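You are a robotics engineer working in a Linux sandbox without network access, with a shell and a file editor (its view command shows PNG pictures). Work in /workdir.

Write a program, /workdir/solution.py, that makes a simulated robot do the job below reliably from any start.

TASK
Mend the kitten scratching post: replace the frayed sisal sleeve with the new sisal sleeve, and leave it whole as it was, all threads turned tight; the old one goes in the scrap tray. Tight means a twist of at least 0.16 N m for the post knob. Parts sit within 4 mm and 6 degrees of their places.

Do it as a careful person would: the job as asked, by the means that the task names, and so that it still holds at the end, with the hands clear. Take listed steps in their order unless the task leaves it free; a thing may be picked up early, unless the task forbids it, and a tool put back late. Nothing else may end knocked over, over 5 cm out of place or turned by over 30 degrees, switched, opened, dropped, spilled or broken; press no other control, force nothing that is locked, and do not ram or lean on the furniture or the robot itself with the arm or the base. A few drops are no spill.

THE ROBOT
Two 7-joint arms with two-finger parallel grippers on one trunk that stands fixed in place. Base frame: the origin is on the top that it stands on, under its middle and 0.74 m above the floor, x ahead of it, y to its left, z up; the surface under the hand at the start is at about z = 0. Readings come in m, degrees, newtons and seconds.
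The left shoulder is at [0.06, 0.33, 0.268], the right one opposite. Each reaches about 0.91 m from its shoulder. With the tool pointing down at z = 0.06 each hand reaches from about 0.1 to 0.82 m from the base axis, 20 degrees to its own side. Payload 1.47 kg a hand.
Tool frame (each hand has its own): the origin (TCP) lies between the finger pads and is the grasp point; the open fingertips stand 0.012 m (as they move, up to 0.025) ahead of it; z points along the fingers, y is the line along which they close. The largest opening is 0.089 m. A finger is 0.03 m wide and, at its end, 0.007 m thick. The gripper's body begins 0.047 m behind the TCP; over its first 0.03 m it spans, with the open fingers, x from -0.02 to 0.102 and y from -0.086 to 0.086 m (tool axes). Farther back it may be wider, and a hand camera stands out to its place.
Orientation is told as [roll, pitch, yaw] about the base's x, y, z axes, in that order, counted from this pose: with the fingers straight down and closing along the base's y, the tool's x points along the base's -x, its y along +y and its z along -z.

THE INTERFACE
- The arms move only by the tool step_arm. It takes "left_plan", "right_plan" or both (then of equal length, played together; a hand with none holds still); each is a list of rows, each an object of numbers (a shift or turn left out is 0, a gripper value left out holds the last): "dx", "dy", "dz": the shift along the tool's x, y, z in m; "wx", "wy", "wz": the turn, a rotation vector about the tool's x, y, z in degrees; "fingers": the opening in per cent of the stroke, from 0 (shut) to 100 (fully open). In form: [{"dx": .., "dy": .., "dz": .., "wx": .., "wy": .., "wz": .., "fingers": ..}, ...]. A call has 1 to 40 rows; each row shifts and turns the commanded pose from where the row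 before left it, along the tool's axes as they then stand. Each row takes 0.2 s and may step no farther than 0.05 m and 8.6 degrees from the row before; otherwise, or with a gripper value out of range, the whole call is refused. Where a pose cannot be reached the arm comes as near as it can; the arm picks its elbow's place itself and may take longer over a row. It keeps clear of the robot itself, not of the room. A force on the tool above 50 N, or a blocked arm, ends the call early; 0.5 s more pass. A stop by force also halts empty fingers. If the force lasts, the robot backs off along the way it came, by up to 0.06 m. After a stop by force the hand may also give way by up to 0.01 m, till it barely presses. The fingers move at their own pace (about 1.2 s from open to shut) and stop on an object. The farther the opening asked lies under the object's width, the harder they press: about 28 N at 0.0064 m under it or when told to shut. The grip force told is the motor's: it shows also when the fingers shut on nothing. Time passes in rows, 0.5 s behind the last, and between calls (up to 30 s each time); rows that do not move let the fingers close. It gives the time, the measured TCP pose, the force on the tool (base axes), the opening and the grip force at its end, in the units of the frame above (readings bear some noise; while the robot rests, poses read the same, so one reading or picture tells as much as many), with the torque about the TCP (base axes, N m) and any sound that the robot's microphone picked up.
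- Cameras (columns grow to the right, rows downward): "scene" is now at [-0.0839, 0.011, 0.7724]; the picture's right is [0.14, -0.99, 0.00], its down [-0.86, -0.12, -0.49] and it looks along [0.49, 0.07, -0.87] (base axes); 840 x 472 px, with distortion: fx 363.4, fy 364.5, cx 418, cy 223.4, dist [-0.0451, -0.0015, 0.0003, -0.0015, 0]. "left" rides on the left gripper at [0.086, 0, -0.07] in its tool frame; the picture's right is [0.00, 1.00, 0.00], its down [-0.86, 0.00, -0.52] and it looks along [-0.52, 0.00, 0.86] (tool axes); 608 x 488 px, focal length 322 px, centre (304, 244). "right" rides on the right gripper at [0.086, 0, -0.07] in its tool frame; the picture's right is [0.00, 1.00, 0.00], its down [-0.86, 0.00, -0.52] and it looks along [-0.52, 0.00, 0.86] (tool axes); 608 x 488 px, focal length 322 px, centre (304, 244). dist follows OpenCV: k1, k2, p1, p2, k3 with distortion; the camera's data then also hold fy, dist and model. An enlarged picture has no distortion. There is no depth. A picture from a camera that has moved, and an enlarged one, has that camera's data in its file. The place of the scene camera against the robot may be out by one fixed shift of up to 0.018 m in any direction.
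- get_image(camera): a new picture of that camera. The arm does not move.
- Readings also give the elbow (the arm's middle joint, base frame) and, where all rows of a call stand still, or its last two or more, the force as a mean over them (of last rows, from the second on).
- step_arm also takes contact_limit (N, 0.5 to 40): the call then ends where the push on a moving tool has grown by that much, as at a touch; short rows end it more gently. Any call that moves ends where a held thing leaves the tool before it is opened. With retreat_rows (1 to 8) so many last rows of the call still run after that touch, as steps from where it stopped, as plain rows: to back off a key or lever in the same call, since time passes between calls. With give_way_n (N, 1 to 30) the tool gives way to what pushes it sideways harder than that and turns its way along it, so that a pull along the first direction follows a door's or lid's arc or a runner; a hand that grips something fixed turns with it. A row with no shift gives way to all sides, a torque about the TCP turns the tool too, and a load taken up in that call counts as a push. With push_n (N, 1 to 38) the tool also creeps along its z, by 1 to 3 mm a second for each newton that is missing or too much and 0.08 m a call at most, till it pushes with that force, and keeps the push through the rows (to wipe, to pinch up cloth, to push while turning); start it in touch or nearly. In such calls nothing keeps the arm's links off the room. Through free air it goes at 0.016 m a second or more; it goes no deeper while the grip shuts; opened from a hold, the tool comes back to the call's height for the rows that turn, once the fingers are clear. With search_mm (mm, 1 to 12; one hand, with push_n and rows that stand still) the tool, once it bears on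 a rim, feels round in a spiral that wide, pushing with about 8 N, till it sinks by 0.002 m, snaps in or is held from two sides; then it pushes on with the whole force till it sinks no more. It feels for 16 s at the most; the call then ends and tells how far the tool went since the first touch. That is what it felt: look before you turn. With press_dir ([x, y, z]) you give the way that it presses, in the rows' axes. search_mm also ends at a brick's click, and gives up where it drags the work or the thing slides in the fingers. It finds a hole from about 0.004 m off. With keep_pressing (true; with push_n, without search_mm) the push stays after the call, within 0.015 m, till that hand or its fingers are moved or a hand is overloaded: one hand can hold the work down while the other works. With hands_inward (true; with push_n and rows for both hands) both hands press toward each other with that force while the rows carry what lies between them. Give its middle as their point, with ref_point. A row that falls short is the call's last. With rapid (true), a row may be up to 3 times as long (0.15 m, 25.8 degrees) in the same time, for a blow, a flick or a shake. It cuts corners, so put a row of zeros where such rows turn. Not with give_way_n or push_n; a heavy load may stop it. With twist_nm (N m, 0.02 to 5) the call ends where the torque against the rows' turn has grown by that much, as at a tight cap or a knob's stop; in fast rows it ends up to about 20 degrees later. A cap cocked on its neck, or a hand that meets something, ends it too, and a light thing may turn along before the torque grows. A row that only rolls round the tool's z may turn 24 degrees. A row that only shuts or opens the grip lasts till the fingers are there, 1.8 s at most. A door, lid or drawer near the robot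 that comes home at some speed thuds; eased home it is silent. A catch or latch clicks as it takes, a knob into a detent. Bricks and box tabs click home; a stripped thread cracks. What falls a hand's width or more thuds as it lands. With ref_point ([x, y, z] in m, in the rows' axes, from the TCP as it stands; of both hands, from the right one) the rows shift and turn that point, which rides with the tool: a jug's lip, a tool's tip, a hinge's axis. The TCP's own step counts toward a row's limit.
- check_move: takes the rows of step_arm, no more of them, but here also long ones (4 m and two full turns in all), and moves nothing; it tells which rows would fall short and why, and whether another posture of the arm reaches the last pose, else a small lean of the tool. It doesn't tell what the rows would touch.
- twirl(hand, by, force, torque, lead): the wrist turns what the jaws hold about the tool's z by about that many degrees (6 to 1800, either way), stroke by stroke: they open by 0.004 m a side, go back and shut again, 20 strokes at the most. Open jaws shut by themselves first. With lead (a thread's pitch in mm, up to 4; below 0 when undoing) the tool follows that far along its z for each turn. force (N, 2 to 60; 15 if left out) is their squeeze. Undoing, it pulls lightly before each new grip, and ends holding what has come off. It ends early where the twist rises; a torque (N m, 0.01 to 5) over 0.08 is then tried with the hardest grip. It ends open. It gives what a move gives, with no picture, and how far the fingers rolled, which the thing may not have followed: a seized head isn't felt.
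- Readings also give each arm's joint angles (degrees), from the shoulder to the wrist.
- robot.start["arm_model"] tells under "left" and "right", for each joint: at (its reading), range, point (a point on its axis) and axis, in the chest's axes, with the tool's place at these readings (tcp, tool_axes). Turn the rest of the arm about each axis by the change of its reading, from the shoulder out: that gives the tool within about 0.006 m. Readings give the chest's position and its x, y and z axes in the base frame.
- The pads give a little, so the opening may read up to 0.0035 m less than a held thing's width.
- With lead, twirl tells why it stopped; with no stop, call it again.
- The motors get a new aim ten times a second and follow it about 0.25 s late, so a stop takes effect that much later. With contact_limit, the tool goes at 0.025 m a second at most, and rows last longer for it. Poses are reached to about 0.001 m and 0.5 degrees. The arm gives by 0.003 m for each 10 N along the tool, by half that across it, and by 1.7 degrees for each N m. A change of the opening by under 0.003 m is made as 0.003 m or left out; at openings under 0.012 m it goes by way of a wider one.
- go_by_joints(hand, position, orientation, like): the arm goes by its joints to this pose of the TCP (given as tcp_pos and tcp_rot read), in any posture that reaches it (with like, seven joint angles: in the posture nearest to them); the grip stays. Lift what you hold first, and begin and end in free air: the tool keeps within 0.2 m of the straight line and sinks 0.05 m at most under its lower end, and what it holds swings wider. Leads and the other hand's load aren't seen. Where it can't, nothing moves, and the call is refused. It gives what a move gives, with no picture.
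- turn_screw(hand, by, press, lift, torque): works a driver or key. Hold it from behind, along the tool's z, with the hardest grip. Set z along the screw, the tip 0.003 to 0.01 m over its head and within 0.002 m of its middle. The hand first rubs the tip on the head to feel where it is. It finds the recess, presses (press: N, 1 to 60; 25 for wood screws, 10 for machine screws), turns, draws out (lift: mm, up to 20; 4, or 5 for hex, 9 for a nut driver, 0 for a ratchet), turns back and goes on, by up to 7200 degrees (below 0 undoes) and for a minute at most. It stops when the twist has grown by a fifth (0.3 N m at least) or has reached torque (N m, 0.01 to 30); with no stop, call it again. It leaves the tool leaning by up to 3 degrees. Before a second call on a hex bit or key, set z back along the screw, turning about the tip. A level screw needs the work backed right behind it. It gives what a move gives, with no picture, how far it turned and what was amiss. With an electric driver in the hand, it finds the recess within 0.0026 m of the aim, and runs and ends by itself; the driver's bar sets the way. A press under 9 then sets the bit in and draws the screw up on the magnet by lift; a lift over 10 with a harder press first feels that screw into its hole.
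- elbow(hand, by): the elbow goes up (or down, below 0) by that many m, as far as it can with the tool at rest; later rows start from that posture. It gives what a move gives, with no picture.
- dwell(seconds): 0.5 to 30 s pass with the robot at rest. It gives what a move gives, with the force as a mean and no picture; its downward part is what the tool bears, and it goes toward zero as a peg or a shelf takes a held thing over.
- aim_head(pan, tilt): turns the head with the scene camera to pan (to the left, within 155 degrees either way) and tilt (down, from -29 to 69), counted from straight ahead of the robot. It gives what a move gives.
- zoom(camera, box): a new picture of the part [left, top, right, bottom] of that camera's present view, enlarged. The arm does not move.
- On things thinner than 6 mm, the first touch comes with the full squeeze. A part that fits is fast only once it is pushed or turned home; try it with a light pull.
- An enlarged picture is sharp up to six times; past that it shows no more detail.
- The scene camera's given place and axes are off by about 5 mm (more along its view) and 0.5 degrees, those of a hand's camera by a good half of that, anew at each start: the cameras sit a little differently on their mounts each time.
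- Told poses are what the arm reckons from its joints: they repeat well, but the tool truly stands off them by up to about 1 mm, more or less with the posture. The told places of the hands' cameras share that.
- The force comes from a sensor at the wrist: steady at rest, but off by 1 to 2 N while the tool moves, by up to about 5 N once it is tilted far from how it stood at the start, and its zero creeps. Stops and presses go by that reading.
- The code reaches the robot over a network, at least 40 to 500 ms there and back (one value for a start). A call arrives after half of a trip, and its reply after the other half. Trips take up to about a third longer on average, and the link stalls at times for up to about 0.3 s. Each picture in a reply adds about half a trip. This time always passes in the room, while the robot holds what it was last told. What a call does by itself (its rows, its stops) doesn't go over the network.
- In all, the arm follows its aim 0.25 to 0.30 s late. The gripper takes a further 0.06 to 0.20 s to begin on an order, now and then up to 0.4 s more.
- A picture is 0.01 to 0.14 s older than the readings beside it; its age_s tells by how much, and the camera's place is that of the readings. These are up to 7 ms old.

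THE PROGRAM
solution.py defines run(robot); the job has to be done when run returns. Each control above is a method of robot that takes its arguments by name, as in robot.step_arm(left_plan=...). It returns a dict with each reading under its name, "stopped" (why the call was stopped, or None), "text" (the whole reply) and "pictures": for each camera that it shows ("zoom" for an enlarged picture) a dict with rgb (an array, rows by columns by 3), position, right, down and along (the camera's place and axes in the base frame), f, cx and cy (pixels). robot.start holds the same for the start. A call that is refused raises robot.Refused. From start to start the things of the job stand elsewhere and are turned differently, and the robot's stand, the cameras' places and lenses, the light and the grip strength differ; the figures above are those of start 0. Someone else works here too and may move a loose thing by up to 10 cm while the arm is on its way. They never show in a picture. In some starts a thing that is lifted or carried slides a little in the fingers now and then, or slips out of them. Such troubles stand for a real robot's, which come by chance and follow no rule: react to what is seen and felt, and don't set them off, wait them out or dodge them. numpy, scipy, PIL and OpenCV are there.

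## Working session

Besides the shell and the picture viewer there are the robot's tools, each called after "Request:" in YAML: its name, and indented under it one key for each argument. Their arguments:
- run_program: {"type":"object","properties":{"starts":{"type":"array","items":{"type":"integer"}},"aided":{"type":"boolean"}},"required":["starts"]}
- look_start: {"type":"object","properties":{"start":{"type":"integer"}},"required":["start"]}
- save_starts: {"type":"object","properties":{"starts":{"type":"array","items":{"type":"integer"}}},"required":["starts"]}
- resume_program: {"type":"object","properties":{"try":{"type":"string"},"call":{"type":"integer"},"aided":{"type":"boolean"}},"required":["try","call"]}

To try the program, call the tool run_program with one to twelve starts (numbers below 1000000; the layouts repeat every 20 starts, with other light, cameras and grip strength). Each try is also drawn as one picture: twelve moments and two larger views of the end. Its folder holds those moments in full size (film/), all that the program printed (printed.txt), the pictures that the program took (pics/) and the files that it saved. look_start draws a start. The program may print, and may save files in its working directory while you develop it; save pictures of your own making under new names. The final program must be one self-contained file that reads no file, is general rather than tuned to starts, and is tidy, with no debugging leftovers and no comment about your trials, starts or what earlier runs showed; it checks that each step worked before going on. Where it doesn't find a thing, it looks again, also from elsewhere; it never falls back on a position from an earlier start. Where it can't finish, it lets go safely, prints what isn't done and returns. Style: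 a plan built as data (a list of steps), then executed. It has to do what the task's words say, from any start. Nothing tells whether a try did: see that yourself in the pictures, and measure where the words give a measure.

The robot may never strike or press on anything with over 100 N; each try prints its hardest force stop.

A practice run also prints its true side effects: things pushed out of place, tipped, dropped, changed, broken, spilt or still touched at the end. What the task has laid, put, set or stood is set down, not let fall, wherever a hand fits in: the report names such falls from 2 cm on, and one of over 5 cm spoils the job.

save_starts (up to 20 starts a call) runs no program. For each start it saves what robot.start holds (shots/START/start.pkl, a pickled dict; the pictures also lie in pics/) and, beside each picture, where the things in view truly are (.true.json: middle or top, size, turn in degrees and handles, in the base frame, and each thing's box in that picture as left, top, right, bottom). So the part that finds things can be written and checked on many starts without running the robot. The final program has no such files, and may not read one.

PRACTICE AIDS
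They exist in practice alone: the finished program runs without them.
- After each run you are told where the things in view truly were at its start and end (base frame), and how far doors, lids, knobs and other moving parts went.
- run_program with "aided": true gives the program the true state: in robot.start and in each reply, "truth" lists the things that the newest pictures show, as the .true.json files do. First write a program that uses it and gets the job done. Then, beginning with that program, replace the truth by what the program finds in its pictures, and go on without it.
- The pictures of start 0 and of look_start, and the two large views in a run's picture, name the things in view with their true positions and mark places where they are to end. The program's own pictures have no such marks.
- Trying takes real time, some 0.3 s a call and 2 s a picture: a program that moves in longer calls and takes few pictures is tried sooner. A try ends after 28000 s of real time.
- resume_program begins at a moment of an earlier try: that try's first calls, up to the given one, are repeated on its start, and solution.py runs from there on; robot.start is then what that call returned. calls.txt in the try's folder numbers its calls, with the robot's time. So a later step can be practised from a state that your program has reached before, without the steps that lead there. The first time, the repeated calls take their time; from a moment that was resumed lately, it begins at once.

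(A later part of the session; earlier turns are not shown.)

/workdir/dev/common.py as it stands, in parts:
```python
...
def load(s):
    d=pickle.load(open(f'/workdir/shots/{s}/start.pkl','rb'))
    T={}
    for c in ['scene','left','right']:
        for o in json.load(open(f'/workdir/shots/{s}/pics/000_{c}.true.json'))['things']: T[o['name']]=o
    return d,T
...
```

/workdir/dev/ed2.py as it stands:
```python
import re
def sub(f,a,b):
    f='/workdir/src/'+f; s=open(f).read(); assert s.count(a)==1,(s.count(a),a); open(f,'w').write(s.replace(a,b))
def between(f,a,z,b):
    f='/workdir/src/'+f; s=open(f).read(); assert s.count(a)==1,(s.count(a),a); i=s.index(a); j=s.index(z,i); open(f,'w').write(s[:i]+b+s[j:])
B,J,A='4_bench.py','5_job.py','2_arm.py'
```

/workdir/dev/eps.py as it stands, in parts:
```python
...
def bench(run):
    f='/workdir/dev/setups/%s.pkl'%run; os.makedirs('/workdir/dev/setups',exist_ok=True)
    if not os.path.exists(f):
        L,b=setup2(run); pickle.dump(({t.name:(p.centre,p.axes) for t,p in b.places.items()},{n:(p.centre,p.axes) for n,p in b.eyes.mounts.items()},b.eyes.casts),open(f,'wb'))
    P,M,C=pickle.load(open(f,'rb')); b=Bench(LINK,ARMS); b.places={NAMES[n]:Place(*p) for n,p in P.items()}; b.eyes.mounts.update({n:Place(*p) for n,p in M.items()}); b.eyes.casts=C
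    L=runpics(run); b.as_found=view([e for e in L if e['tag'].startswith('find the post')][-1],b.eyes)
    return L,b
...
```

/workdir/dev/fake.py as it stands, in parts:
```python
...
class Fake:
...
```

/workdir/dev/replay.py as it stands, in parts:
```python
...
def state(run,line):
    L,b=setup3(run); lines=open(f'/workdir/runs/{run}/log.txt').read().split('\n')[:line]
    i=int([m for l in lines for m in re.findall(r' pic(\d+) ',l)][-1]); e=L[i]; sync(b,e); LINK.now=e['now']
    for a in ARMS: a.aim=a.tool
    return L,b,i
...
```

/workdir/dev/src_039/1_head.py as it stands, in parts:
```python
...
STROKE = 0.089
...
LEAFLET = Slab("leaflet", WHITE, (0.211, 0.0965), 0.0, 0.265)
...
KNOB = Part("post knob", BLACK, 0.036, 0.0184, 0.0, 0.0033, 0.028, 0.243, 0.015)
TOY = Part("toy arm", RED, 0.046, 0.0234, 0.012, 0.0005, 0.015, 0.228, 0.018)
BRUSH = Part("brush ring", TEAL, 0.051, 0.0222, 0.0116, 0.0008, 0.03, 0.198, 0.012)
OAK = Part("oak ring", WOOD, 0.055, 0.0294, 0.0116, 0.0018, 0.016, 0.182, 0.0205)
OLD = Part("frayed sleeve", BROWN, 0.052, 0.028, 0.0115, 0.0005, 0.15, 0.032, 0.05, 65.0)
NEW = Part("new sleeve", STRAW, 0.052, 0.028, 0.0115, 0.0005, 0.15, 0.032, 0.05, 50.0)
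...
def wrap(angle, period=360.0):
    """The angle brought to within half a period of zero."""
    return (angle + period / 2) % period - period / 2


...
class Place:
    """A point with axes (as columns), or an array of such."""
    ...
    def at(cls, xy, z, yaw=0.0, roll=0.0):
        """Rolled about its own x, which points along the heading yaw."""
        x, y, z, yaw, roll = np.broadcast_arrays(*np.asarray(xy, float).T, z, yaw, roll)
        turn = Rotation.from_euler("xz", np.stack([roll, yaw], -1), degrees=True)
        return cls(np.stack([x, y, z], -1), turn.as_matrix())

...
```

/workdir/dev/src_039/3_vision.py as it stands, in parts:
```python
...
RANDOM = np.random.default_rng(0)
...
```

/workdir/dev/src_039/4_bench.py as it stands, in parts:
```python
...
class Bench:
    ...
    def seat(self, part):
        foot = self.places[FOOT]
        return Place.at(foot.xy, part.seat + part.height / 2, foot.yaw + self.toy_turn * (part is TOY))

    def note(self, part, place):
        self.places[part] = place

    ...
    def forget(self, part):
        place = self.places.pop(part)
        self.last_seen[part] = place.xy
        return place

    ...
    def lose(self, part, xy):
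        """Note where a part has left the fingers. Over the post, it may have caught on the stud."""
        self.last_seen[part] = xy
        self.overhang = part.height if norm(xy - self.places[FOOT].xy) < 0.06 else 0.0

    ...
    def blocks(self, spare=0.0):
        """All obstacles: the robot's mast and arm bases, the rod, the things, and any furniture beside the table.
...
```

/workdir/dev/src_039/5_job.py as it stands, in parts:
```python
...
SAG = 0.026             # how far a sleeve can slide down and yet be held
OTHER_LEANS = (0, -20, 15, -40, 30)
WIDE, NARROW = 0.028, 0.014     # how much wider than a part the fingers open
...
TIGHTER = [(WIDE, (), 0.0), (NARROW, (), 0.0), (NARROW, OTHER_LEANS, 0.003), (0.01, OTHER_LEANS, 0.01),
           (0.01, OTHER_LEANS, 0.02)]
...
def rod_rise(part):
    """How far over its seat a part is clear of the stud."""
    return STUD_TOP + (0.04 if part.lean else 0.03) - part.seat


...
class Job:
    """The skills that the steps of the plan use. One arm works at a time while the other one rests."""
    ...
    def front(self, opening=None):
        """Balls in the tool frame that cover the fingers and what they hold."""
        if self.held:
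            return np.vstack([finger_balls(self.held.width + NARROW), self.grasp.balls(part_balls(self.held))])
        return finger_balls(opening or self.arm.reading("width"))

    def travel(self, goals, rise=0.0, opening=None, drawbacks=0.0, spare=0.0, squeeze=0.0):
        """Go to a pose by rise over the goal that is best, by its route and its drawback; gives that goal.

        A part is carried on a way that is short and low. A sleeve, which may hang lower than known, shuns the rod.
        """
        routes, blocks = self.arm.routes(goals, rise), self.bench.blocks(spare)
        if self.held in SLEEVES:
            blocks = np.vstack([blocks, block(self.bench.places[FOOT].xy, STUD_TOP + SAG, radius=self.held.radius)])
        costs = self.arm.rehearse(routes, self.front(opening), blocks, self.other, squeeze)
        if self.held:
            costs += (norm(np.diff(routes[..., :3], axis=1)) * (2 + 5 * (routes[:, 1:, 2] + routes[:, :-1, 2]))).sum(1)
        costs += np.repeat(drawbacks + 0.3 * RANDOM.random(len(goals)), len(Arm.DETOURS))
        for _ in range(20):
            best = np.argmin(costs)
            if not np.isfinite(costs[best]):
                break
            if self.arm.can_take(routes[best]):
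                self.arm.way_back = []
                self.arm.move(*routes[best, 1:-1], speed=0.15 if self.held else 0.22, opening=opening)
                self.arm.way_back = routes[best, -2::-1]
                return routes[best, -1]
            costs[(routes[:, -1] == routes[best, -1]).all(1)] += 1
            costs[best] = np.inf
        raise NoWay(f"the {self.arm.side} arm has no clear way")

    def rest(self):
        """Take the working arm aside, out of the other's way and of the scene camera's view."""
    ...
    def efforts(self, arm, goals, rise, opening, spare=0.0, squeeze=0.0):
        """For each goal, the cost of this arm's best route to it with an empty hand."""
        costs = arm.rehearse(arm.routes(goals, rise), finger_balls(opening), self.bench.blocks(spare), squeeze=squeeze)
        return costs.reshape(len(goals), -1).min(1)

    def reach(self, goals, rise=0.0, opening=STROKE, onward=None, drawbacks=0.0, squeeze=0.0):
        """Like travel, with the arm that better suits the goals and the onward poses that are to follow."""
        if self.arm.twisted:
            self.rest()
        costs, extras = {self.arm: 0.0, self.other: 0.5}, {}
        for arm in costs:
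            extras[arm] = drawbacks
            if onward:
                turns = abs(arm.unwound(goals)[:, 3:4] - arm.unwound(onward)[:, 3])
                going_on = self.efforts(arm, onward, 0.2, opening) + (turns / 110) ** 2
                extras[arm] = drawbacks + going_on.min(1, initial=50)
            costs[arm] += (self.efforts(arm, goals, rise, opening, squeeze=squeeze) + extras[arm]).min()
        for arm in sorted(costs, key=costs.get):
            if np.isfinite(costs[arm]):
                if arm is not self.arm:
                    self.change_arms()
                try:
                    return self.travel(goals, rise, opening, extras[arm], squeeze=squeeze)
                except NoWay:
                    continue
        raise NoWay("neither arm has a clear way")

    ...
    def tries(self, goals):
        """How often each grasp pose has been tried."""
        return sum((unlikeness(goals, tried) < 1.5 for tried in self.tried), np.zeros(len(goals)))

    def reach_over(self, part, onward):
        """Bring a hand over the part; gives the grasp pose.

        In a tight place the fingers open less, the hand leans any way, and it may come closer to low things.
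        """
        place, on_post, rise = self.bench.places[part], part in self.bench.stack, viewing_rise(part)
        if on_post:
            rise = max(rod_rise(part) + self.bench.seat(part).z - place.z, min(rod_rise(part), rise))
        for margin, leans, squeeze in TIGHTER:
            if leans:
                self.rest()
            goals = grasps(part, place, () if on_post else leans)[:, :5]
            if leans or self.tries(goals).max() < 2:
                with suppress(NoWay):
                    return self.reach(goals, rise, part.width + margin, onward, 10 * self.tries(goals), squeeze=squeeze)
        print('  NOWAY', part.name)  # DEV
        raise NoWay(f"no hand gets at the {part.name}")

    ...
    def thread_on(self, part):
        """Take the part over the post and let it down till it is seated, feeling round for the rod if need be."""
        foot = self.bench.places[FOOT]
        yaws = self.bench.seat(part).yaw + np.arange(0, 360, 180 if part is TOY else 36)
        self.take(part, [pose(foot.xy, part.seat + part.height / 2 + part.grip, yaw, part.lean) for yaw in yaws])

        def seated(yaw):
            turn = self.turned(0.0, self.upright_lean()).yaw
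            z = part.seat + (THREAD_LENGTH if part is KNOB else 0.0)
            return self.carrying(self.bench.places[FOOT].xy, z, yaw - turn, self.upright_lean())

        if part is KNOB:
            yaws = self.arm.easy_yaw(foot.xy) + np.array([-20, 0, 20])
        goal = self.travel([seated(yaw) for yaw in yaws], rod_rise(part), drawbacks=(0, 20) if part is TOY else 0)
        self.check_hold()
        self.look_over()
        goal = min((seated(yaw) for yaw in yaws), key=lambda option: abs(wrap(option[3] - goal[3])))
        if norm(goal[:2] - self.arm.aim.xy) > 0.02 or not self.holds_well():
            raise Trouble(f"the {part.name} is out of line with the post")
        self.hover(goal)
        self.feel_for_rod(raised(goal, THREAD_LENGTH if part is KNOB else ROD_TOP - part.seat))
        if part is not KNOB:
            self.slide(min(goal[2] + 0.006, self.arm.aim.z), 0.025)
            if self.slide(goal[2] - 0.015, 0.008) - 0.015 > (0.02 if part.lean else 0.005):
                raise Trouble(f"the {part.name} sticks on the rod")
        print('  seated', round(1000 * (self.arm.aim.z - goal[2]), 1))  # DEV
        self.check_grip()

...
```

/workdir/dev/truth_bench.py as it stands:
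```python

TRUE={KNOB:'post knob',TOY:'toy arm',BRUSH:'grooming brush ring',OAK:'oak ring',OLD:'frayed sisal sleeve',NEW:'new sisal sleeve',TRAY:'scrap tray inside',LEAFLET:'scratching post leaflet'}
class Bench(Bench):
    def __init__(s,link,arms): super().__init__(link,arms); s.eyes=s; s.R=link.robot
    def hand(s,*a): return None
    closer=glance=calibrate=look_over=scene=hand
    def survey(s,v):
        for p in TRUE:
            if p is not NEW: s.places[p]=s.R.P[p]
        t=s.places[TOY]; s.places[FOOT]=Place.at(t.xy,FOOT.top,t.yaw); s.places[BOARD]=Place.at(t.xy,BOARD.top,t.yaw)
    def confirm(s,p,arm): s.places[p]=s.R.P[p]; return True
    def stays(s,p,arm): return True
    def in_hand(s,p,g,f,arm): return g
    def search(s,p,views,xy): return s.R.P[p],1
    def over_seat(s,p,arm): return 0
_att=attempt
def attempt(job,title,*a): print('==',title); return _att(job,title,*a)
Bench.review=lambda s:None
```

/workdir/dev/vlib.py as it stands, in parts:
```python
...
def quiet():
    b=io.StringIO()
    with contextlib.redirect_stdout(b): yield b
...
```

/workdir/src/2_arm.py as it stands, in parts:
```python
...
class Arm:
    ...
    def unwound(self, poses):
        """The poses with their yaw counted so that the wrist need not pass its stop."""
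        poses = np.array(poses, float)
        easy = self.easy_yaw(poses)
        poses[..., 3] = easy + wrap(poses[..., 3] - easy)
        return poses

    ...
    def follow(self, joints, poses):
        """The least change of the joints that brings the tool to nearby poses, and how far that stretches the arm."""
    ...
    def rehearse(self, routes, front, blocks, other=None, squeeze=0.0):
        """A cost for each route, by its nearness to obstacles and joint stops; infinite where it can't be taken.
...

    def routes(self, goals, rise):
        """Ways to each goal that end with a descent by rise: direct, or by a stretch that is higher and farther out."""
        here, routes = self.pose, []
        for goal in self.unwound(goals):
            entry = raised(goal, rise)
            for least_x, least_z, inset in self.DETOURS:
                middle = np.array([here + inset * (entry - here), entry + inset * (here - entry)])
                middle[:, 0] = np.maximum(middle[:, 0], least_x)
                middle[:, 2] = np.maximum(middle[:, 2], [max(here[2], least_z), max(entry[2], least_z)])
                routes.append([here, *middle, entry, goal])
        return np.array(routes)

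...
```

Request:
run_program:
  starts: [148,149,150,151,152,153,154,155,156,157,158,159]

```text
start 148: the program ran to its end; ended at 933 s after 276 calls; force stops 0; side effects: none; picture: runs/040_start148/film.png
truly, at the start (base frame, m): new sisal sleeve middle [0.244, 0.221, 0.085], turned -45.0 degrees; oak ring middle [0.29, 0.07, 0.19], turned -90.0 degrees; grooming brush ring middle [0.29, 0.07, 0.213], turned -90.0 degrees; toy arm middle [0.29, 0.07, 0.248], turned -90.0 degrees; post knob middle [0.29, 0.07, 0.257], turned -90.0 degrees; frayed sisal sleeve middle [0.29, 0.07, 0.107], turned -90.0 degrees; scrap tray inside top [0.29, -0.128, 0.014], turned -90.0 degrees; kitten post foot middle [0.29, 0.07, 0.133], turned -90.0 degrees; scrap tray middle [0.29, -0.128, 0.026], turned -90.0 degrees; mending board middle [0.29, 0.07, 0.005], turned -90.0 degrees; scratching post leaflet middle [0.545, 0.155, 0.133], turned -100.0 degrees
truly, at the end (base frame, m): new sisal sleeve middle [0.29, 0.069, 0.107], turned -9.0 degrees; oak ring middle [0.29, 0.07, 0.19], turned -86.0 degrees; grooming brush ring middle [0.29, 0.07, 0.213], turned -48.0 degrees; toy arm middle [0.291, 0.07, 0.248], turned -90.0 degrees; post knob middle [0.29, 0.07, 0.257], turned 141.0 degrees; frayed sisal sleeve middle [0.291, -0.127, 0.04], turned -81.0 degrees; scrap tray inside top [0.29, -0.128, 0.014], turned -90.0 degrees
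The scratching post is mended.

start 149: the program ran to its end; ended at 981 s after 284 calls; force stops 0; side effects: none; picture: runs/040_start149/film.png
truly, at the start (base frame, m): new sisal sleeve middle [0.634, -0.017, 0.085], turned -119.0 degrees; oak ring middle [0.47, 0.01, 0.19], turned 180.0 degrees; grooming brush ring middle [0.47, 0.01, 0.213], turned -180.0 degrees; toy arm middle [0.47, 0.01, 0.248], turned -180.0 degrees; post knob middle [0.47, 0.01, 0.257], turned -180.0 degrees; frayed sisal sleeve middle [0.47, 0.01, 0.107], turned -180.0 degrees; scrap tray inside top [0.272, 0.01, 0.014], turned 180.0 degrees; scratching post leaflet middle [0.39, -0.331, 0.133], turned -179.0 degrees; kitten post foot middle [0.47, 0.01, 0.133], turned 180.0 degrees; scrap tray middle [0.272, 0.01, 0.026], turned 180.0 degrees
truly, at the end (base frame, m): new sisal sleeve middle [0.471, 0.01, 0.107], turned -117.0 degrees; oak ring middle [0.471, 0.01, 0.19], turned -107.0 degrees; grooming brush ring middle [0.471, 0.01, 0.213], turned -103.0 degrees; toy arm middle [0.471, 0.01, 0.248], turned 0.0 degrees; post knob middle [0.47, 0.01, 0.257], turned 25.0 degrees; frayed sisal sleeve middle [0.264, 0.012, 0.04], turned 172.0 degrees
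The scratching post is mended.

start 150: the program ran to its end; ended at 1037 s after 325 calls; force stops 0; side effects: none; picture: runs/040_start150/film.png
truly, at the start (base frame, m): new sisal sleeve middle [0.311, 0.247, 0.085], turned -64.0 degrees; oak ring middle [0.29, 0.07, 0.19], turned -90.0 degrees; grooming brush ring middle [0.29, 0.07, 0.213], turned -90.0 degrees; toy arm middle [0.29, 0.07, 0.248], turned -90.0 degrees; post knob middle [0.29, 0.07, 0.257], turned -90.0 degrees; frayed sisal sleeve middle [0.29, 0.07, 0.107], turned -90.0 degrees; scrap tray inside top [0.29, -0.128, 0.014], turned -90.0 degrees; kitten post foot middle [0.29, 0.07, 0.133], turned -90.0 degrees; scrap tray middle [0.29, -0.128, 0.026], turned -90.0 degrees; mending board middle [0.29, 0.07, 0.005], turned -90.0 degrees; scratching post leaflet middle [0.56, 0.114, 0.133], turned -83.0 degrees
truly, at the end (base frame, m): new sisal sleeve middle [0.291, 0.068, 0.107], turned 11.0 degrees; oak ring middle [0.291, 0.07, 0.19], turned -109.0 degrees; grooming brush ring middle [0.291, 0.07, 0.213], turned 171.0 degrees; toy arm middle [0.291, 0.07, 0.248], turned -90.0 degrees; post knob middle [0.291, 0.069, 0.257], turned -106.0 degrees; frayed sisal sleeve middle [0.296, -0.127, 0.04], turned -90.0 degrees; scrap tray inside top [0.29, -0.128, 0.014], turned -90.0 degrees
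put the brush ring back: the fingers do not hold the brush ring
The scratching post is mended.

start 151: the program ran to its end; ended at 1026 s after 321 calls; force stops 0; side effects: none; picture: runs/040_start151/film.png
truly, at the start (base frame, m): new sisal sleeve middle [0.313, 0.255, 0.085], turned 99.0 degrees; oak ring middle [0.29, 0.07, 0.19], turned -90.0 degrees; grooming brush ring middle [0.29, 0.07, 0.213], turned -90.0 degrees; toy arm middle [0.29, 0.07, 0.248], turned -90.0 degrees; post knob middle [0.29, 0.07, 0.257], turned -90.0 degrees; frayed sisal sleeve middle [0.29, 0.07, 0.107], turned -90.0 degrees; scrap tray inside top [0.29, -0.128, 0.014], turned -90.0 degrees; scratching post leaflet middle [0.549, 0.009, 0.133], turned -96.0 degrees
truly, at the end (base frame, m): new sisal sleeve middle [0.29, 0.071, 0.107], turned -173.0 degrees; oak ring middle [0.29, 0.071, 0.19], turned -157.0 degrees; grooming brush ring middle [0.29, 0.071, 0.213], turned -54.0 degrees; toy arm middle [0.29, 0.071, 0.248], turned -90.0 degrees; post knob middle [0.29, 0.07, 0.257], turned -95.0 degrees; frayed sisal sleeve middle [0.291, -0.128, 0.04], turned -90.0 degrees; scrap tray inside top [0.29, -0.128, 0.014], turned -90.0 degrees
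put the toy arm back: the toy arm sits askew
The scratching post is mended.

start 152: the program ran to its end; ended at 1097 s after 294 calls; force stops 0; side effects: none; picture: runs/040_start152/film.png
truly, at the start (base frame, m): new sisal sleeve middle [0.228, 0.211, 0.085], turned -40.0 degrees; oak ring middle [0.29, 0.07, 0.19], turned -90.0 degrees; grooming brush ring middle [0.29, 0.07, 0.213], turned -90.0 degrees; toy arm middle [0.29, 0.07, 0.248], turned -90.0 degrees; post knob middle [0.29, 0.07, 0.257], turned -90.0 degrees; frayed sisal sleeve middle [0.29, 0.07, 0.107], turned -90.0 degrees; scrap tray inside top [0.29, -0.128, 0.014], turned -90.0 degrees
truly, at the end (base frame, m): new sisal sleeve middle [0.291, 0.07, 0.107], turned -33.0 degrees; oak ring middle [0.29, 0.069, 0.19], turned 163.0 degrees; grooming brush ring middle [0.29, 0.07, 0.213], turned -80.0 degrees; toy arm middle [0.291, 0.07, 0.248], turned -90.0 degrees; post knob middle [0.29, 0.07, 0.257], turned -93.0 degrees; frayed sisal sleeve middle [0.29, -0.128, 0.04], turned -90.0 degrees; scrap tray inside top [0.29, -0.128, 0.014], turned -90.0 degrees
The scratching post is mended.

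start 153: the program ran to its end; ended at 977 s after 283 calls; force stops 0; side effects: none; picture: runs/040_start153/film.png
truly, at the start (base frame, m): new sisal sleeve middle [0.22, 0.257, 0.085], turned -110.0 degrees; oak ring middle [0.29, 0.07, 0.19], turned -90.0 degrees; grooming brush ring middle [0.29, 0.07, 0.213], turned -90.0 degrees; toy arm middle [0.29, 0.07, 0.248], turned -90.0 degrees; post knob middle [0.29, 0.07, 0.257], turned -90.0 degrees; frayed sisal sleeve middle [0.29, 0.07, 0.107], turned -90.0 degrees; scrap tray inside top [0.29, -0.128, 0.014], turned -90.0 degrees; kitten post foot middle [0.29, 0.07, 0.133], turned -90.0 degrees; scrap tray middle [0.29, -0.128, 0.026], turned -90.0 degrees; mending board middle [0.29, 0.07, 0.005], turned -90.0 degrees; scratching post leaflet middle [0.606, -0.04, 0.133], turned -94.0 degrees
truly, at the end (base frame, m): new sisal sleeve middle [0.29, 0.069, 0.107], turned -80.0 degrees; oak ring middle [0.29, 0.07, 0.19], turned -94.0 degrees; grooming brush ring middle [0.29, 0.069, 0.213], turned 48.0 degrees; toy arm middle [0.29, 0.07, 0.248], turned -90.0 degrees; post knob middle [0.29, 0.07, 0.257], turned -55.0 degrees; frayed sisal sleeve middle [0.291, -0.128, 0.04], turned -90.0 degrees; scrap tray inside top [0.29, -0.128, 0.014], turned -90.0 degrees
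The scratching post is mended.

start 154: the program ran to its end; ended at 943 s after 277 calls; force stops 0; side effects: none; picture: runs/040_start154/film.png
truly, at the start (base frame, m): new sisal sleeve middle [0.313, 0.162, 0.085], turned -73.0 degrees; oak ring middle [0.29, 0.02, 0.19], turned -90.0 degrees; grooming brush ring middle [0.29, 0.02, 0.213], turned -90.0 degrees; toy arm middle [0.29, 0.02, 0.248], turned -90.0 degrees; post knob middle [0.29, 0.02, 0.257], turned -90.0 degrees; frayed sisal sleeve middle [0.29, 0.02, 0.107], turned -90.0 degrees; scrap tray inside top [0.29, -0.178, 0.014], turned -90.0 degrees
truly, at the end (base frame, m): new sisal sleeve middle [0.29, 0.019, 0.107], turned -68.0 degrees; oak ring middle [0.29, 0.019, 0.19], turned -156.0 degrees; grooming brush ring middle [0.29, 0.02, 0.213], turned -57.0 degrees; toy arm middle [0.29, 0.02, 0.248], turned -90.0 degrees; post knob middle [0.29, 0.02, 0.257], turned 77.0 degrees; frayed sisal sleeve middle [0.291, -0.179, 0.04], turned -99.0 degrees; scrap tray inside top [0.29, -0.178, 0.014], turned -90.0 degrees
The scratching post is mended.

start 155: the program ran to its end; ended at 525 s after 130 calls; force stops 0; side effects: none; picture: runs/040_start155/film.png
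truly, at the start (base frame, m): new sisal sleeve middle [0.322, 0.21, 0.085], turned -43.0 degrees; oak ring middle [0.29, 0.02, 0.19], turned -90.0 degrees; grooming brush ring middle [0.29, 0.02, 0.213], turned -90.0 degrees; toy arm middle [0.29, 0.02, 0.248], turned -90.0 degrees; post knob middle [0.29, 0.02, 0.257], turned -90.0 degrees; frayed sisal sleeve middle [0.29, 0.02, 0.107], turned -90.0 degrees; scrap tray inside top [0.29, -0.178, 0.014], turned -90.0 degrees
truly, at the end (base frame, m): new sisal sleeve middle [0.322, 0.21, 0.085], turned -43.0 degrees; oak ring middle [0.438, -0.134, 0.008], turned 116.0 degrees; grooming brush ring middle [0.451, 0.016, 0.015], turned -145.0 degrees; toy arm middle [0.43, 0.136, 0.02], turned -90.0 degrees; post knob middle [0.431, -0.06, 0.014], turned -149.0 degrees; frayed sisal sleeve middle [0.29, 0.019, 0.107], turned -90.0 degrees; scrap tray inside top [0.29, -0.178, 0.014], turned -90.0 degrees; scrap tray middle [0.29, -0.178, 0.026], turned -90.0 degrees; scratching post leaflet middle [0.601, -0.05, 0.133], turned -95.0 degrees; kitten post foot middle [0.29, 0.02, 0.133], turned -90.0 degrees; mending board middle [0.29, 0.02, 0.005], turned -90.0 degrees
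lay the frayed sleeve in the scrap tray: the part has left the fingers
let go safely: the left arm has no clear way
lay the frayed sleeve in the scrap tray: the left arm has no clear way
let go safely: the left arm has no clear way
lay the frayed sleeve in the scrap tray: the left arm has no clear way
let go safely: the left arm has no clear way
lay the frayed sleeve in the scrap tray: the left arm has no clear way
let go safely: the left arm has no clear way
lay the frayed sleeve in the scrap tray: the left arm has no clear way
let go safely: the left arm has no clear way
lay the frayed sleeve in the scrap tray: the left arm has no clear way
let go safely: the left arm has no clear way
lay the frayed sleeve in the scrap tray: the left arm has no clear way
let go safely: the left arm has no clear way
take the hands clear: the left arm has no clear way
Not done: lay the frayed sleeve in the scrap tray; take what has fallen on the foot off it; put the new sleeve on; put the oak ring back; put the brush ring back; put the toy arm back; screw the post knob on tight; take the hands clear

start 156: the program ran to its end; ended at 1011 s after 292 calls; force stops 0; side effects: none; picture: runs/040_start156/film.png
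truly, at the start (base frame, m): new sisal sleeve middle [0.229, 0.301, 0.085], turned 41.0 degrees; oak ring middle [0.29, 0.12, 0.19], turned -90.0 degrees; grooming brush ring middle [0.29, 0.12, 0.213], turned -90.0 degrees; toy arm middle [0.29, 0.12, 0.248], turned -90.0 degrees; post knob middle [0.29, 0.12, 0.257], turned -90.0 degrees; frayed sisal sleeve middle [0.29, 0.12, 0.107], turned -90.0 degrees; scrap tray inside top [0.29, -0.078, 0.014], turned -90.0 degrees; scratching post leaflet middle [0.548, 0.081, 0.133], turned -98.0 degrees; scrap tray middle [0.29, -0.078, 0.026], turned -90.0 degrees; kitten post foot middle [0.29, 0.12, 0.133], turned -90.0 degrees
truly, at the end (base frame, m): new sisal sleeve middle [0.291, 0.123, 0.107], turned 100.0 degrees; oak ring middle [0.291, 0.122, 0.19], turned -17.0 degrees; grooming brush ring middle [0.291, 0.122, 0.213], turned 22.0 degrees; toy arm middle [0.291, 0.122, 0.248], turned -91.0 degrees; post knob middle [0.291, 0.122, 0.257], turned 106.0 degrees; frayed sisal sleeve middle [0.291, -0.079, 0.04], turned -90.0 degrees; scrap tray inside top [0.29, -0.078, 0.014], turned -90.0 degrees
The scratching post is mended.

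start 157: the program ran to its end; ended at 1013 s after 304 calls; force stops 0; side effects: none; picture: runs/040_start157/film.png
truly, at the start (base frame, m): new sisal sleeve middle [0.276, 0.215, 0.085], turned -43.0 degrees; oak ring middle [0.29, 0.07, 0.19], turned -90.0 degrees; grooming brush ring middle [0.29, 0.07, 0.213], turned -90.0 degrees; toy arm middle [0.29, 0.07, 0.248], turned -90.0 degrees; post knob middle [0.29, 0.07, 0.257], turned -90.0 degrees; frayed sisal sleeve middle [0.29, 0.07, 0.107], turned -90.0 degrees; scrap tray inside top [0.29, -0.128, 0.014], turned -90.0 degrees; scrap tray middle [0.29, -0.128, 0.026], turned -90.0 degrees; scratching post leaflet middle [0.563, 0.097, 0.133], turned -92.0 degrees; kitten post foot middle [0.29, 0.07, 0.133], turned -90.0 degrees
truly, at the end (base frame, m): new sisal sleeve middle [0.29, 0.07, 0.107], turned -6.0 degrees; oak ring middle [0.291, 0.07, 0.19], turned -158.0 degrees; grooming brush ring middle [0.29, 0.07, 0.213], turned -83.0 degrees; toy arm middle [0.291, 0.069, 0.248], turned -90.0 degrees; post knob middle [0.29, 0.069, 0.257], turned 68.0 degrees; frayed sisal sleeve middle [0.291, -0.127, 0.04], turned -90.0 degrees; scrap tray inside top [0.29, -0.128, 0.014], turned -90.0 degrees
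The scratching post is mended.

start 158: the program ran to its end; ended at 1107 s after 349 calls; force stops 0; side effects: none; picture: runs/040_start158/film.png
truly, at the start (base frame, m): new sisal sleeve middle [0.25, 0.217, 0.085], turned 65.0 degrees; oak ring middle [0.29, 0.07, 0.19], turned -90.0 degrees; grooming brush ring middle [0.29, 0.07, 0.213], turned -90.0 degrees; toy arm middle [0.29, 0.07, 0.248], turned -90.0 degrees; post knob middle [0.29, 0.07, 0.257], turned -90.0 degrees; frayed sisal sleeve middle [0.29, 0.07, 0.107], turned -90.0 degrees; scrap tray inside top [0.29, -0.128, 0.014], turned -90.0 degrees
truly, at the end (base frame, m): new sisal sleeve middle [0.29, 0.071, 0.107], turned 62.0 degrees; oak ring middle [0.29, 0.07, 0.19], turned 13.0 degrees; grooming brush ring middle [0.29, 0.07, 0.213], turned -92.0 degrees; toy arm middle [0.29, 0.07, 0.248], turned -90.0 degrees; post knob middle [0.29, 0.071, 0.257], turned -56.0 degrees; frayed sisal sleeve middle [0.289, -0.13, 0.04], turned -90.0 degrees; scrap tray inside top [0.29, -0.128, 0.014], turned -90.0 degrees
put the oak ring back: the oak ring sticks on the rod
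put the toy arm back: the toy arm sits askew
The scratching post is mended.

start 159: the program ran to its end; ended at 1026 s after 324 calls; force stops 0; side effects: none; picture: runs/040_start159/film.png
truly, at the start (base frame, m): new sisal sleeve middle [0.334, 0.324, 0.085], turned -17.0 degrees; oak ring middle [0.29, 0.07, 0.19], turned -90.0 degrees; grooming brush ring middle [0.29, 0.07, 0.213], turned -90.0 degrees; toy arm middle [0.29, 0.07, 0.248], turned -90.0 degrees; post knob middle [0.29, 0.07, 0.257], turned -90.0 degrees; frayed sisal sleeve middle [0.29, 0.07, 0.107], turned -90.0 degrees; scrap tray inside top [0.29, -0.128, 0.014], turned -90.0 degrees
truly, at the end (base frame, m): new sisal sleeve middle [0.291, 0.07, 0.107], turned 24.0 degrees; oak ring middle [0.29, 0.07, 0.19], turned 123.0 degrees; grooming brush ring middle [0.29, 0.07, 0.213], turned -14.0 degrees; toy arm middle [0.291, 0.07, 0.248], turned -91.0 degrees; post knob middle [0.29, 0.07, 0.257], turned 13.0 degrees; frayed sisal sleeve middle [0.291, -0.128, 0.04], turned -91.0 degrees; scrap tray inside top [0.29, -0.128, 0.014], turned -90.0 degrees
unscrew the post knob and lay it aside: the part has left the fingers
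put the oak ring back: the part has left the fingers
The scratching post is mended.
```

View /workdir/runs/040_start155/film.png

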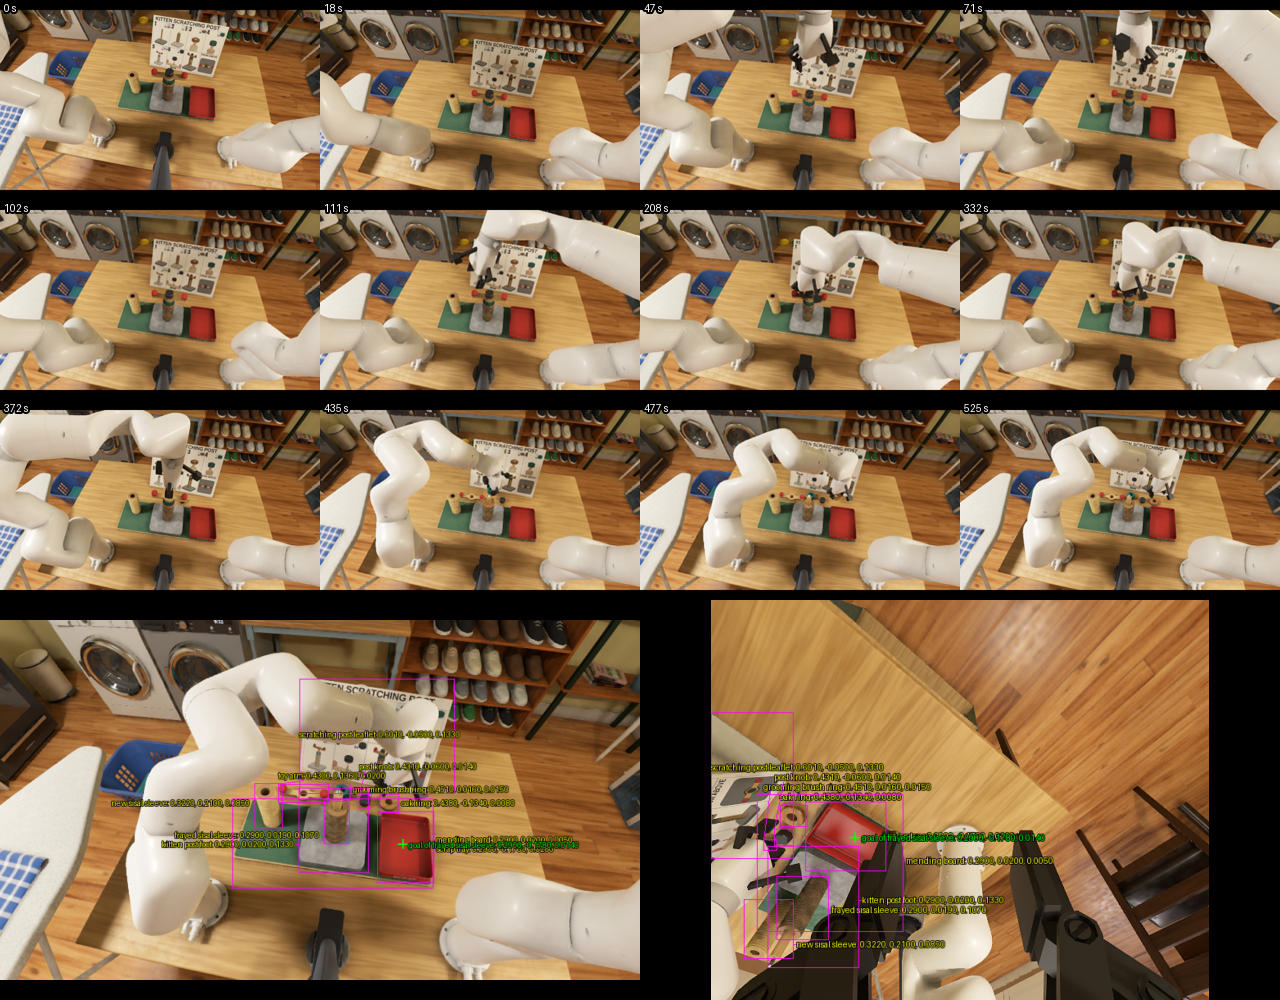

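```bash
cd /workdir; tail -22 runs/040_start155/calls.txt | tr '\n' ';'; ls runs/040_start155/pics | tail -14 | tr '\n' ' '; cat dev/why.py; cat dev/build.sh
```

```text
109 465.0 s step_arm;110 465.2 s get_image;111 470.6 s check_move;112 476.6 s step_arm;113 479.3 s step_arm;114 481.7 s step_arm;115 482.8 s step_arm;116 485.3 s step_arm;117 485.5 s get_image;118 487.3 s check_move;119 491.9 s step_arm;120 492.1 s get_image;121 492.4 s get_image;122 495.4 s step_arm;123 504.1 s step_arm;124 507.7 s step_arm;125 509.4 s step_arm;126 509.6 s get_image;127 512.3 s step_arm;128 513.9 s step_arm;129 518.0 s step_arm;130 525.1 s step_arm;122_left.json 122_left.png 126_left.json 126_left.png 128_left.json 128_left.png 136_left.json 136_left.png 139_scene.json 139_scene.png 140_left.json 140_left.png 145_left.json 145_left.png # dev: explain why no route was found
import sys as _sys
ALL=os.environ.get("ALL")
_reh=Arm.rehearse
def _rehearse(self,routes,front,blocks,other=None,squeeze=0.):
    L={}
    def prof(fr,ev,arg):
        if ev=='return' and fr.f_code is _reh.__code__: L.update(fr.f_locals)
    c=_reh(self,routes,front,blocks,other,squeeze)
    if (other or ALL) and not np.isfinite(c).any():
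        _sys.setprofile(prof); _reh(self,routes,front,blocks,other,squeeze); _sys.setprofile(None)
        g=L['gap']-np.minimum(.002,L['gaps'][0]-.002); m=L['margin']-np.minimum(4,L['margins'][0]-1)
        bad=np.maximum(-g.min(1),0)*1000+np.maximum(-m.min(1),0)
        print('  NOROUTE',self.side,np.round(self.pose,2).tolist(),'q',np.round(np.degrees(self.joints[0])),'nfront',len(front))
        for i in np.argsort(bad)[:2]: print('    ',np.round(routes[i,-1],2).tolist(),'var',i%len(self.DETOURS),'ball',g[i].argmin(),round(g[i].min(),4),'joint',m[i].argmin()+1,round(m[i].min()))
    return c
Arm.rehearse=_rehearse
#!/bin/bash
# build.sh final | dev [extra files] | raw files...
cd /workdir
m=$1; shift
if [ $m = final ]; then cat src/*.py | grep -v "# DEV$" > solution.py; exit; fi
if [ $m = dev ]; then cat src/*.py "$@" > solution.py; else cat "$@" > solution.py; fi
python3 -c "
import pickle; print('\n_STRIP=True\n_ARM_MODEL=',pickle.load(open('shots/0/start.pkl','rb'))['arm_model'])" >> solution.py
cat dev/spy.py >> solution.py; python3 -m py_compile solution.py
```

```bash
cd /workdir && mkdir -p keep/040_start155 && cp runs/040_start155/pics/1[2-4]* keep/040_start155/ && cat > solution.py <<'E'
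import pickle
def run(robot):
    s={k:v for k,v in robot.start.items() if k!='pictures'}
    pickle.dump(s,open('state.pkl','wb'))
    for k in ('t','left_tcp_pos','left_tcp_rot','left_joint angles','left_width','right_joint angles','stopped'): print(k,s.get(k))
E
```

```text
(no output)
```

Request:
resume_program:
  try: "040_start155"
  call: 129

```text
start 155: the program ran to its end; ended at 518 s after 0 calls; force stops 0; side effects: none; picture: runs/041_start155/film.png
truly, at the start (base frame, m): new sisal sleeve middle [0.322, 0.21, 0.085], turned -43.0 degrees; oak ring middle [0.29, 0.02, 0.19], turned -90.0 degrees; grooming brush ring middle [0.29, 0.02, 0.213], turned -90.0 degrees; toy arm middle [0.29, 0.02, 0.248], turned -90.0 degrees; post knob middle [0.29, 0.02, 0.257], turned -90.0 degrees; frayed sisal sleeve middle [0.29, 0.02, 0.107], turned -90.0 degrees; scrap tray inside top [0.29, -0.178, 0.014], turned -90.0 degrees
truly, at the end (base frame, m): new sisal sleeve middle [0.322, 0.21, 0.085], turned -43.0 degrees; oak ring middle [0.438, -0.134, 0.008], turned 116.0 degrees; grooming brush ring middle [0.451, 0.016, 0.015], turned -145.0 degrees; toy arm middle [0.43, 0.136, 0.02], turned -90.0 degrees; post knob middle [0.431, -0.06, 0.014], turned -149.0 degrees; frayed sisal sleeve middle [0.29, 0.019, 0.107], turned -90.0 degrees; scrap tray inside top [0.29, -0.178, 0.014], turned -90.0 degrees; kitten post foot middle [0.29, 0.02, 0.133], turned -90.0 degrees; mending board middle [0.29, 0.02, 0.005], turned -90.0 degrees
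t 518.0
left_tcp_pos [0.2917, 0.0197, 0.4353]
left_tcp_rot [-0.1, -65.0, 36.1]
left_joint angles [82.3, -4.8, 4.1, 106.6, -55.8, 112.8, -63.8]
left_width 0.0728
right_joint angles [-10.3, -14.3, -31.3, 87.2, -7.4, 104.9, 7.2]
stopped None
```

Request:
resume_program:
  try: "040_start155"
  call: 130

```text
start 155: the program ran to its end; ended at 525 s after 0 calls; force stops 0; side effects: none; picture: runs/042_start155/film.png
truly, at the start (base frame, m): new sisal sleeve middle [0.322, 0.21, 0.085], turned -43.0 degrees; oak ring middle [0.29, 0.02, 0.19], turned -90.0 degrees; grooming brush ring middle [0.29, 0.02, 0.213], turned -90.0 degrees; toy arm middle [0.29, 0.02, 0.248], turned -90.0 degrees; post knob middle [0.29, 0.02, 0.257], turned -90.0 degrees; frayed sisal sleeve middle [0.29, 0.02, 0.107], turned -90.0 degrees; scrap tray inside top [0.29, -0.178, 0.014], turned -90.0 degrees
truly, at the end (base frame, m): new sisal sleeve middle [0.322, 0.21, 0.085], turned -43.0 degrees; oak ring middle [0.438, -0.134, 0.008], turned 116.0 degrees; grooming brush ring middle [0.451, 0.016, 0.015], turned -145.0 degrees; toy arm middle [0.43, 0.136, 0.02], turned -90.0 degrees; post knob middle [0.431, -0.06, 0.014], turned -149.0 degrees; frayed sisal sleeve middle [0.29, 0.019, 0.107], turned -90.0 degrees; scrap tray inside top [0.29, -0.178, 0.014], turned -90.0 degrees; scrap tray middle [0.29, -0.178, 0.026], turned -90.0 degrees; scratching post leaflet middle [0.601, -0.05, 0.133], turned -95.0 degrees; kitten post foot middle [0.29, 0.02, 0.133], turned -90.0 degrees; mending board middle [0.29, 0.02, 0.005], turned -90.0 degrees
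t 525.1
left_tcp_pos [0.4381, -0.135, 0.1018]
left_tcp_rot [0.0, 0.0, 30.0]
left_joint angles [55.1, 32.4, -5.2, 93.8, 3.4, 53.9, -101.3]
left_width 0.0728
right_joint angles [-10.3, -14.3, -31.3, 87.2, -7.4, 104.9, 7.2]
stopped None
```

```bash
cd /workdir && bash dev/build.sh final && cat > dev/trap.py <<'E'
exec(open('/workdir/dev/fake.py').read()); exec(open('/workdir/dev/why.py').read())
import pickle
for r in ('041','042'):
    f=Fake(15); job=Job(f)
    with quiet(): job.survey()
    st=pickle.load(open(f'/workdir/runs/{r}_start155/state.pkl','rb')); f.now.update({k:v for k,v in st.items() if k!='arm_model'}); job.arm.link.now=dict(f.now)
    job.arm,job.other=sorted([job.arm,job.other],key=lambda a:a.side)
    for a in (job.arm,job.other,*f.A.values()): a.aim=a.tool
    b=job.bench
    for p,xy,z,y in ((NEW,(.322,.21),.085,0),(OAK,(.438,-.134),.008,0),(BRUSH,(.451,.016),.015,0),(TOY,(.43,.136),.0075,-90),(KNOB,(.431,-.06),.014,0),(LEAFLET,(.601,-.05),.265,-95)): b.note(p,Place.at(xy,z,y))
    b.forget(OLD); b.lose(OLD,np.array([.29,.02])); job.arm.way_back=[]
    try: job.rest(); print(r,'ok')
    except Trouble as t: print(r,t)
E
python3 dev/trap.py
```

```text
  NOROUTE left [0.29, 0.02, 0.44, 36.01, 65.0] q [ 82.  -5.   4. 107. -56. 113. -64.] nfront 9
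     [0.3, 0.62, 0.48, 230.0, 0.0] var 5 ball 15 -0.0187 joint 6 41
     [0.25, 0.66, 0.48, 240.0, 0.0] var 5 ball 15 -0.0208 joint 6 40
  NOROUTE left [0.29, 0.02, 0.44, 36.01, 65.0] q [ 82.  -5.   4. 107. -56. 113. -64.] nfront 9
     [0.3, 0.62, 0.48, 230.0, 0.0] var 5 ball 15 -0.0187 joint 6 41
     [0.25, 0.66, 0.48, 240.0, 0.0] var 5 ball 15 -0.0208 joint 6 40
041 the left arm has no clear way
  NOROUTE left [0.44, -0.14, 0.1, 30.0, 0.0] q [  55.   32.   -5.   94.    3.   54. -101.] nfront 9
     [0.3, 0.62, 0.48, 230.0, 0.0] var 2 ball 3 -0.0004 joint 8 15
     [0.3, 0.62, 0.48, 230.0, 0.0] var 1 ball 9 -0.0014 joint 8 42
  NOROUTE left [0.44, -0.14, 0.1, 30.0, 0.0] q [  55.   32.   -5.   94.    3.   54. -101.] nfront 9
     [0.3, 0.62, 0.48, 230.0, 0.0] var 2 ball 3 -0.0004 joint 8 15
     [0.3, 0.62, 0.48, 230.0, 0.0] var 1 ball 9 -0.0014 joint 8 42
042 the left arm has no clear way
```

```bash
cd /workdir && cp -r src dev/src_040 && grep -n "RANDOM =" src/*.py && python3 - <<'E'
exec(open('/workdir/dev/ed2.py').read())
sub(A,'''    def routes(self, goals, rise):
        """Ways to each goal that end with a descent by rise: direct, or by a stretch that is higher and farther out."""
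''','''    def routes(self, goals, rise, stray=0.0):
        """Ways to each goal that end with a descent by rise: direct, or by a stretch that is higher and farther out.

        The ends of that stretch are shifted by lot, aside and upward, by up to stray.
        """
''')
sub(A,'''                routes.append([here, *middle, entry, goal])
''','''                middle[:, :3] += stray * RANDOM.uniform([-1, -1, 0], 1, (2, 3))
                routes.append([here, *middle, entry, goal])
''')
sub(J,'''        routes, blocks = self.arm.routes(goals, rise), self.bench.blocks(spare)
''','''        blocks = self.bench.blocks(spare)
''')
sub(J,'''        costs = self.arm.rehearse(routes, self.front(opening), blocks, self.other, squeeze)
''','''        for stray in STRAYS:
            routes = self.arm.routes(goals, rise, stray)
            costs = self.arm.rehearse(routes, self.front(opening), blocks, self.other, squeeze)
            if np.isfinite(costs).any():
                break
        if stray: print('  STRAY', stray, np.isfinite(costs).sum(), len(costs))  # DEV
''')
sub(J,'''OTHER_LEANS = (''','''STRAYS = np.linspace(0, 0.16, 9)    # by how much routes may stray from the plain ones, until one is clear
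OTHER_LEANS = (''')
sub(J,'''    def reach(self, goals, rise=0.0, opening=STROKE, onward=None, drawbacks=0.0, squeeze=0.0):
        """Like travel, with the arm that better suits the goals and the onward poses that are to follow."""
''','''    def reach(self, goals, rise=0.0, opening=STROKE, onward=None, drawbacks=0.0, squeeze=0.0, turn=None):
        """Like travel, with the arm that better suits the goals and the onward poses, which follow after this turn."""
''')
sub(J,'''                turns = abs(arm.unwound(goals)[:, 3:4] - arm.unwound(onward)[:, 3])
                going_on = self.efforts(arm, onward, 0.2, opening) + (turns / 110) ** 2
''','''                turns = arm.unwound(onward)[:, 3] - arm.unwound(goals)[:, 3:4]
                going_on = self.efforts(arm, onward, 0.2, opening) + (turns / 110) ** 2
                if turn is not None:
                    going_on += END_FOR_END * (abs(wrap(turns - turn)) > 90)
''')
sub(J,'''        for margin, leans, squeeze in TIGHTER:
            if leans:
''','''        turn = self.bench.seat(part).yaw - place.yaw if part is TOY else None
        for margin, leans, squeeze in TIGHTER:
            if leans:
''')
sub(J,'''onward, 10 * self.tries(goals), squeeze=squeeze)''','''onward, 10 * self.tries(goals), squeeze, turn)''')
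sub(J,'''        goal = self.travel([seated(yaw) for yaw in yaws], rod_rise(part), drawbacks=(0, 20) if part is TOY else 0)
''','''        drawbacks = (0, END_FOR_END) if part is TOY else 0
        goal = self.travel([seated(yaw) for yaw in yaws], rod_rise(part), drawbacks=drawbacks)
''')
sub(J,'''STRAYS = np''','''END_FOR_END = 20.0      # the drawback of putting the toy arm back the other way round
STRAYS = np''')
E
sed -i 's/; exec(open(.\/workdir\/dev\/why.py.).read())//' dev/trap.py; sed -i "s/for r in ('041','042'):/for r in ('041','042')*5:/" dev/trap.py; python3 dev/trap.py | paste -s -d' '
```

```text
src/3_vision.py:3:RANDOM = np.random.default_rng(0)
  STRAY 0.04 2 12   go l [0.25, 0.66, 0.48, 240.0, 0.0] 041 ok   STRAY 0.02 3 12   go l [0.3, 0.62, 0.48, 230.0, 0.0] 042 ok   STRAY 0.06 5 12   go l [0.3, 0.62, 0.48, 230.0, 0.0] 041 ok   STRAY 0.02 1 12   go l [0.25, 0.66, 0.48, 240.0, 0.0] 042 ok   STRAY 0.04 1 12   go l [0.3, 0.62, 0.48, 230.0, 0.0] 041 ok   STRAY 0.02 2 12   go l [0.3, 0.62, 0.48, 230.0, 0.0] 042 ok   STRAY 0.04 2 12   go l [0.3, 0.62, 0.48, 230.0, 0.0] 041 ok   STRAY 0.02 1 12   go l [0.3, 0.62, 0.48, 230.0, 0.0] 042 ok   STRAY 0.02 1 12   go l [0.25, 0.66, 0.48, 240.0, 0.0] 041 ok   STRAY 0.02 1 12   go l [0.3, 0.62, 0.48, 230.0, 0.0] 042 ok
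```

```bash
cd /workdir && grep -l "hook" dev/*.py; cat dev/truth_bench.py; nproc; grep -n "def best_of" -A6 src/3_vision.py
```

```text
dev/fake.py

TRUE={KNOB:'post knob',TOY:'toy arm',BRUSH:'grooming brush ring',OAK:'oak ring',OLD:'frayed sisal sleeve',NEW:'new sisal sleeve',TRAY:'scrap tray inside',LEAFLET:'scratching post leaflet'}
class Bench(Bench):
    def __init__(s,link,arms): super().__init__(link,arms); s.eyes=s; s.R=link.robot
    def hand(s,*a): return None
    closer=glance=calibrate=look_over=scene=hand
    def survey(s,v):
        for p in TRUE:
            if p is not NEW: s.places[p]=s.R.P[p]
        t=s.places[TOY]; s.places[FOOT]=Place.at(t.xy,FOOT.top,t.yaw); s.places[BOARD]=Place.at(t.xy,BOARD.top,t.yaw)
    def confirm(s,p,arm): s.places[p]=s.R.P[p]; return True
    def stays(s,p,arm): return True
    def in_hand(s,p,g,f,arm): return g
    def search(s,p,views,xy): return s.R.P[p],1
    def over_seat(s,p,arm): return 0
_att=attempt
def attempt(job,title,*a): print('==',title); return _att(job,title,*a)
Bench.review=lambda s:None
2
317:def best_of(finds):
318-    """Of pairs of a place and its score, the one that scores highest."""
319-    return max(finds, key=lambda find: find[1], default=(None, -1.0))
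320-
321-
322-def rate(measure, places, *arguments):
323-    """The measure at many places."""
```

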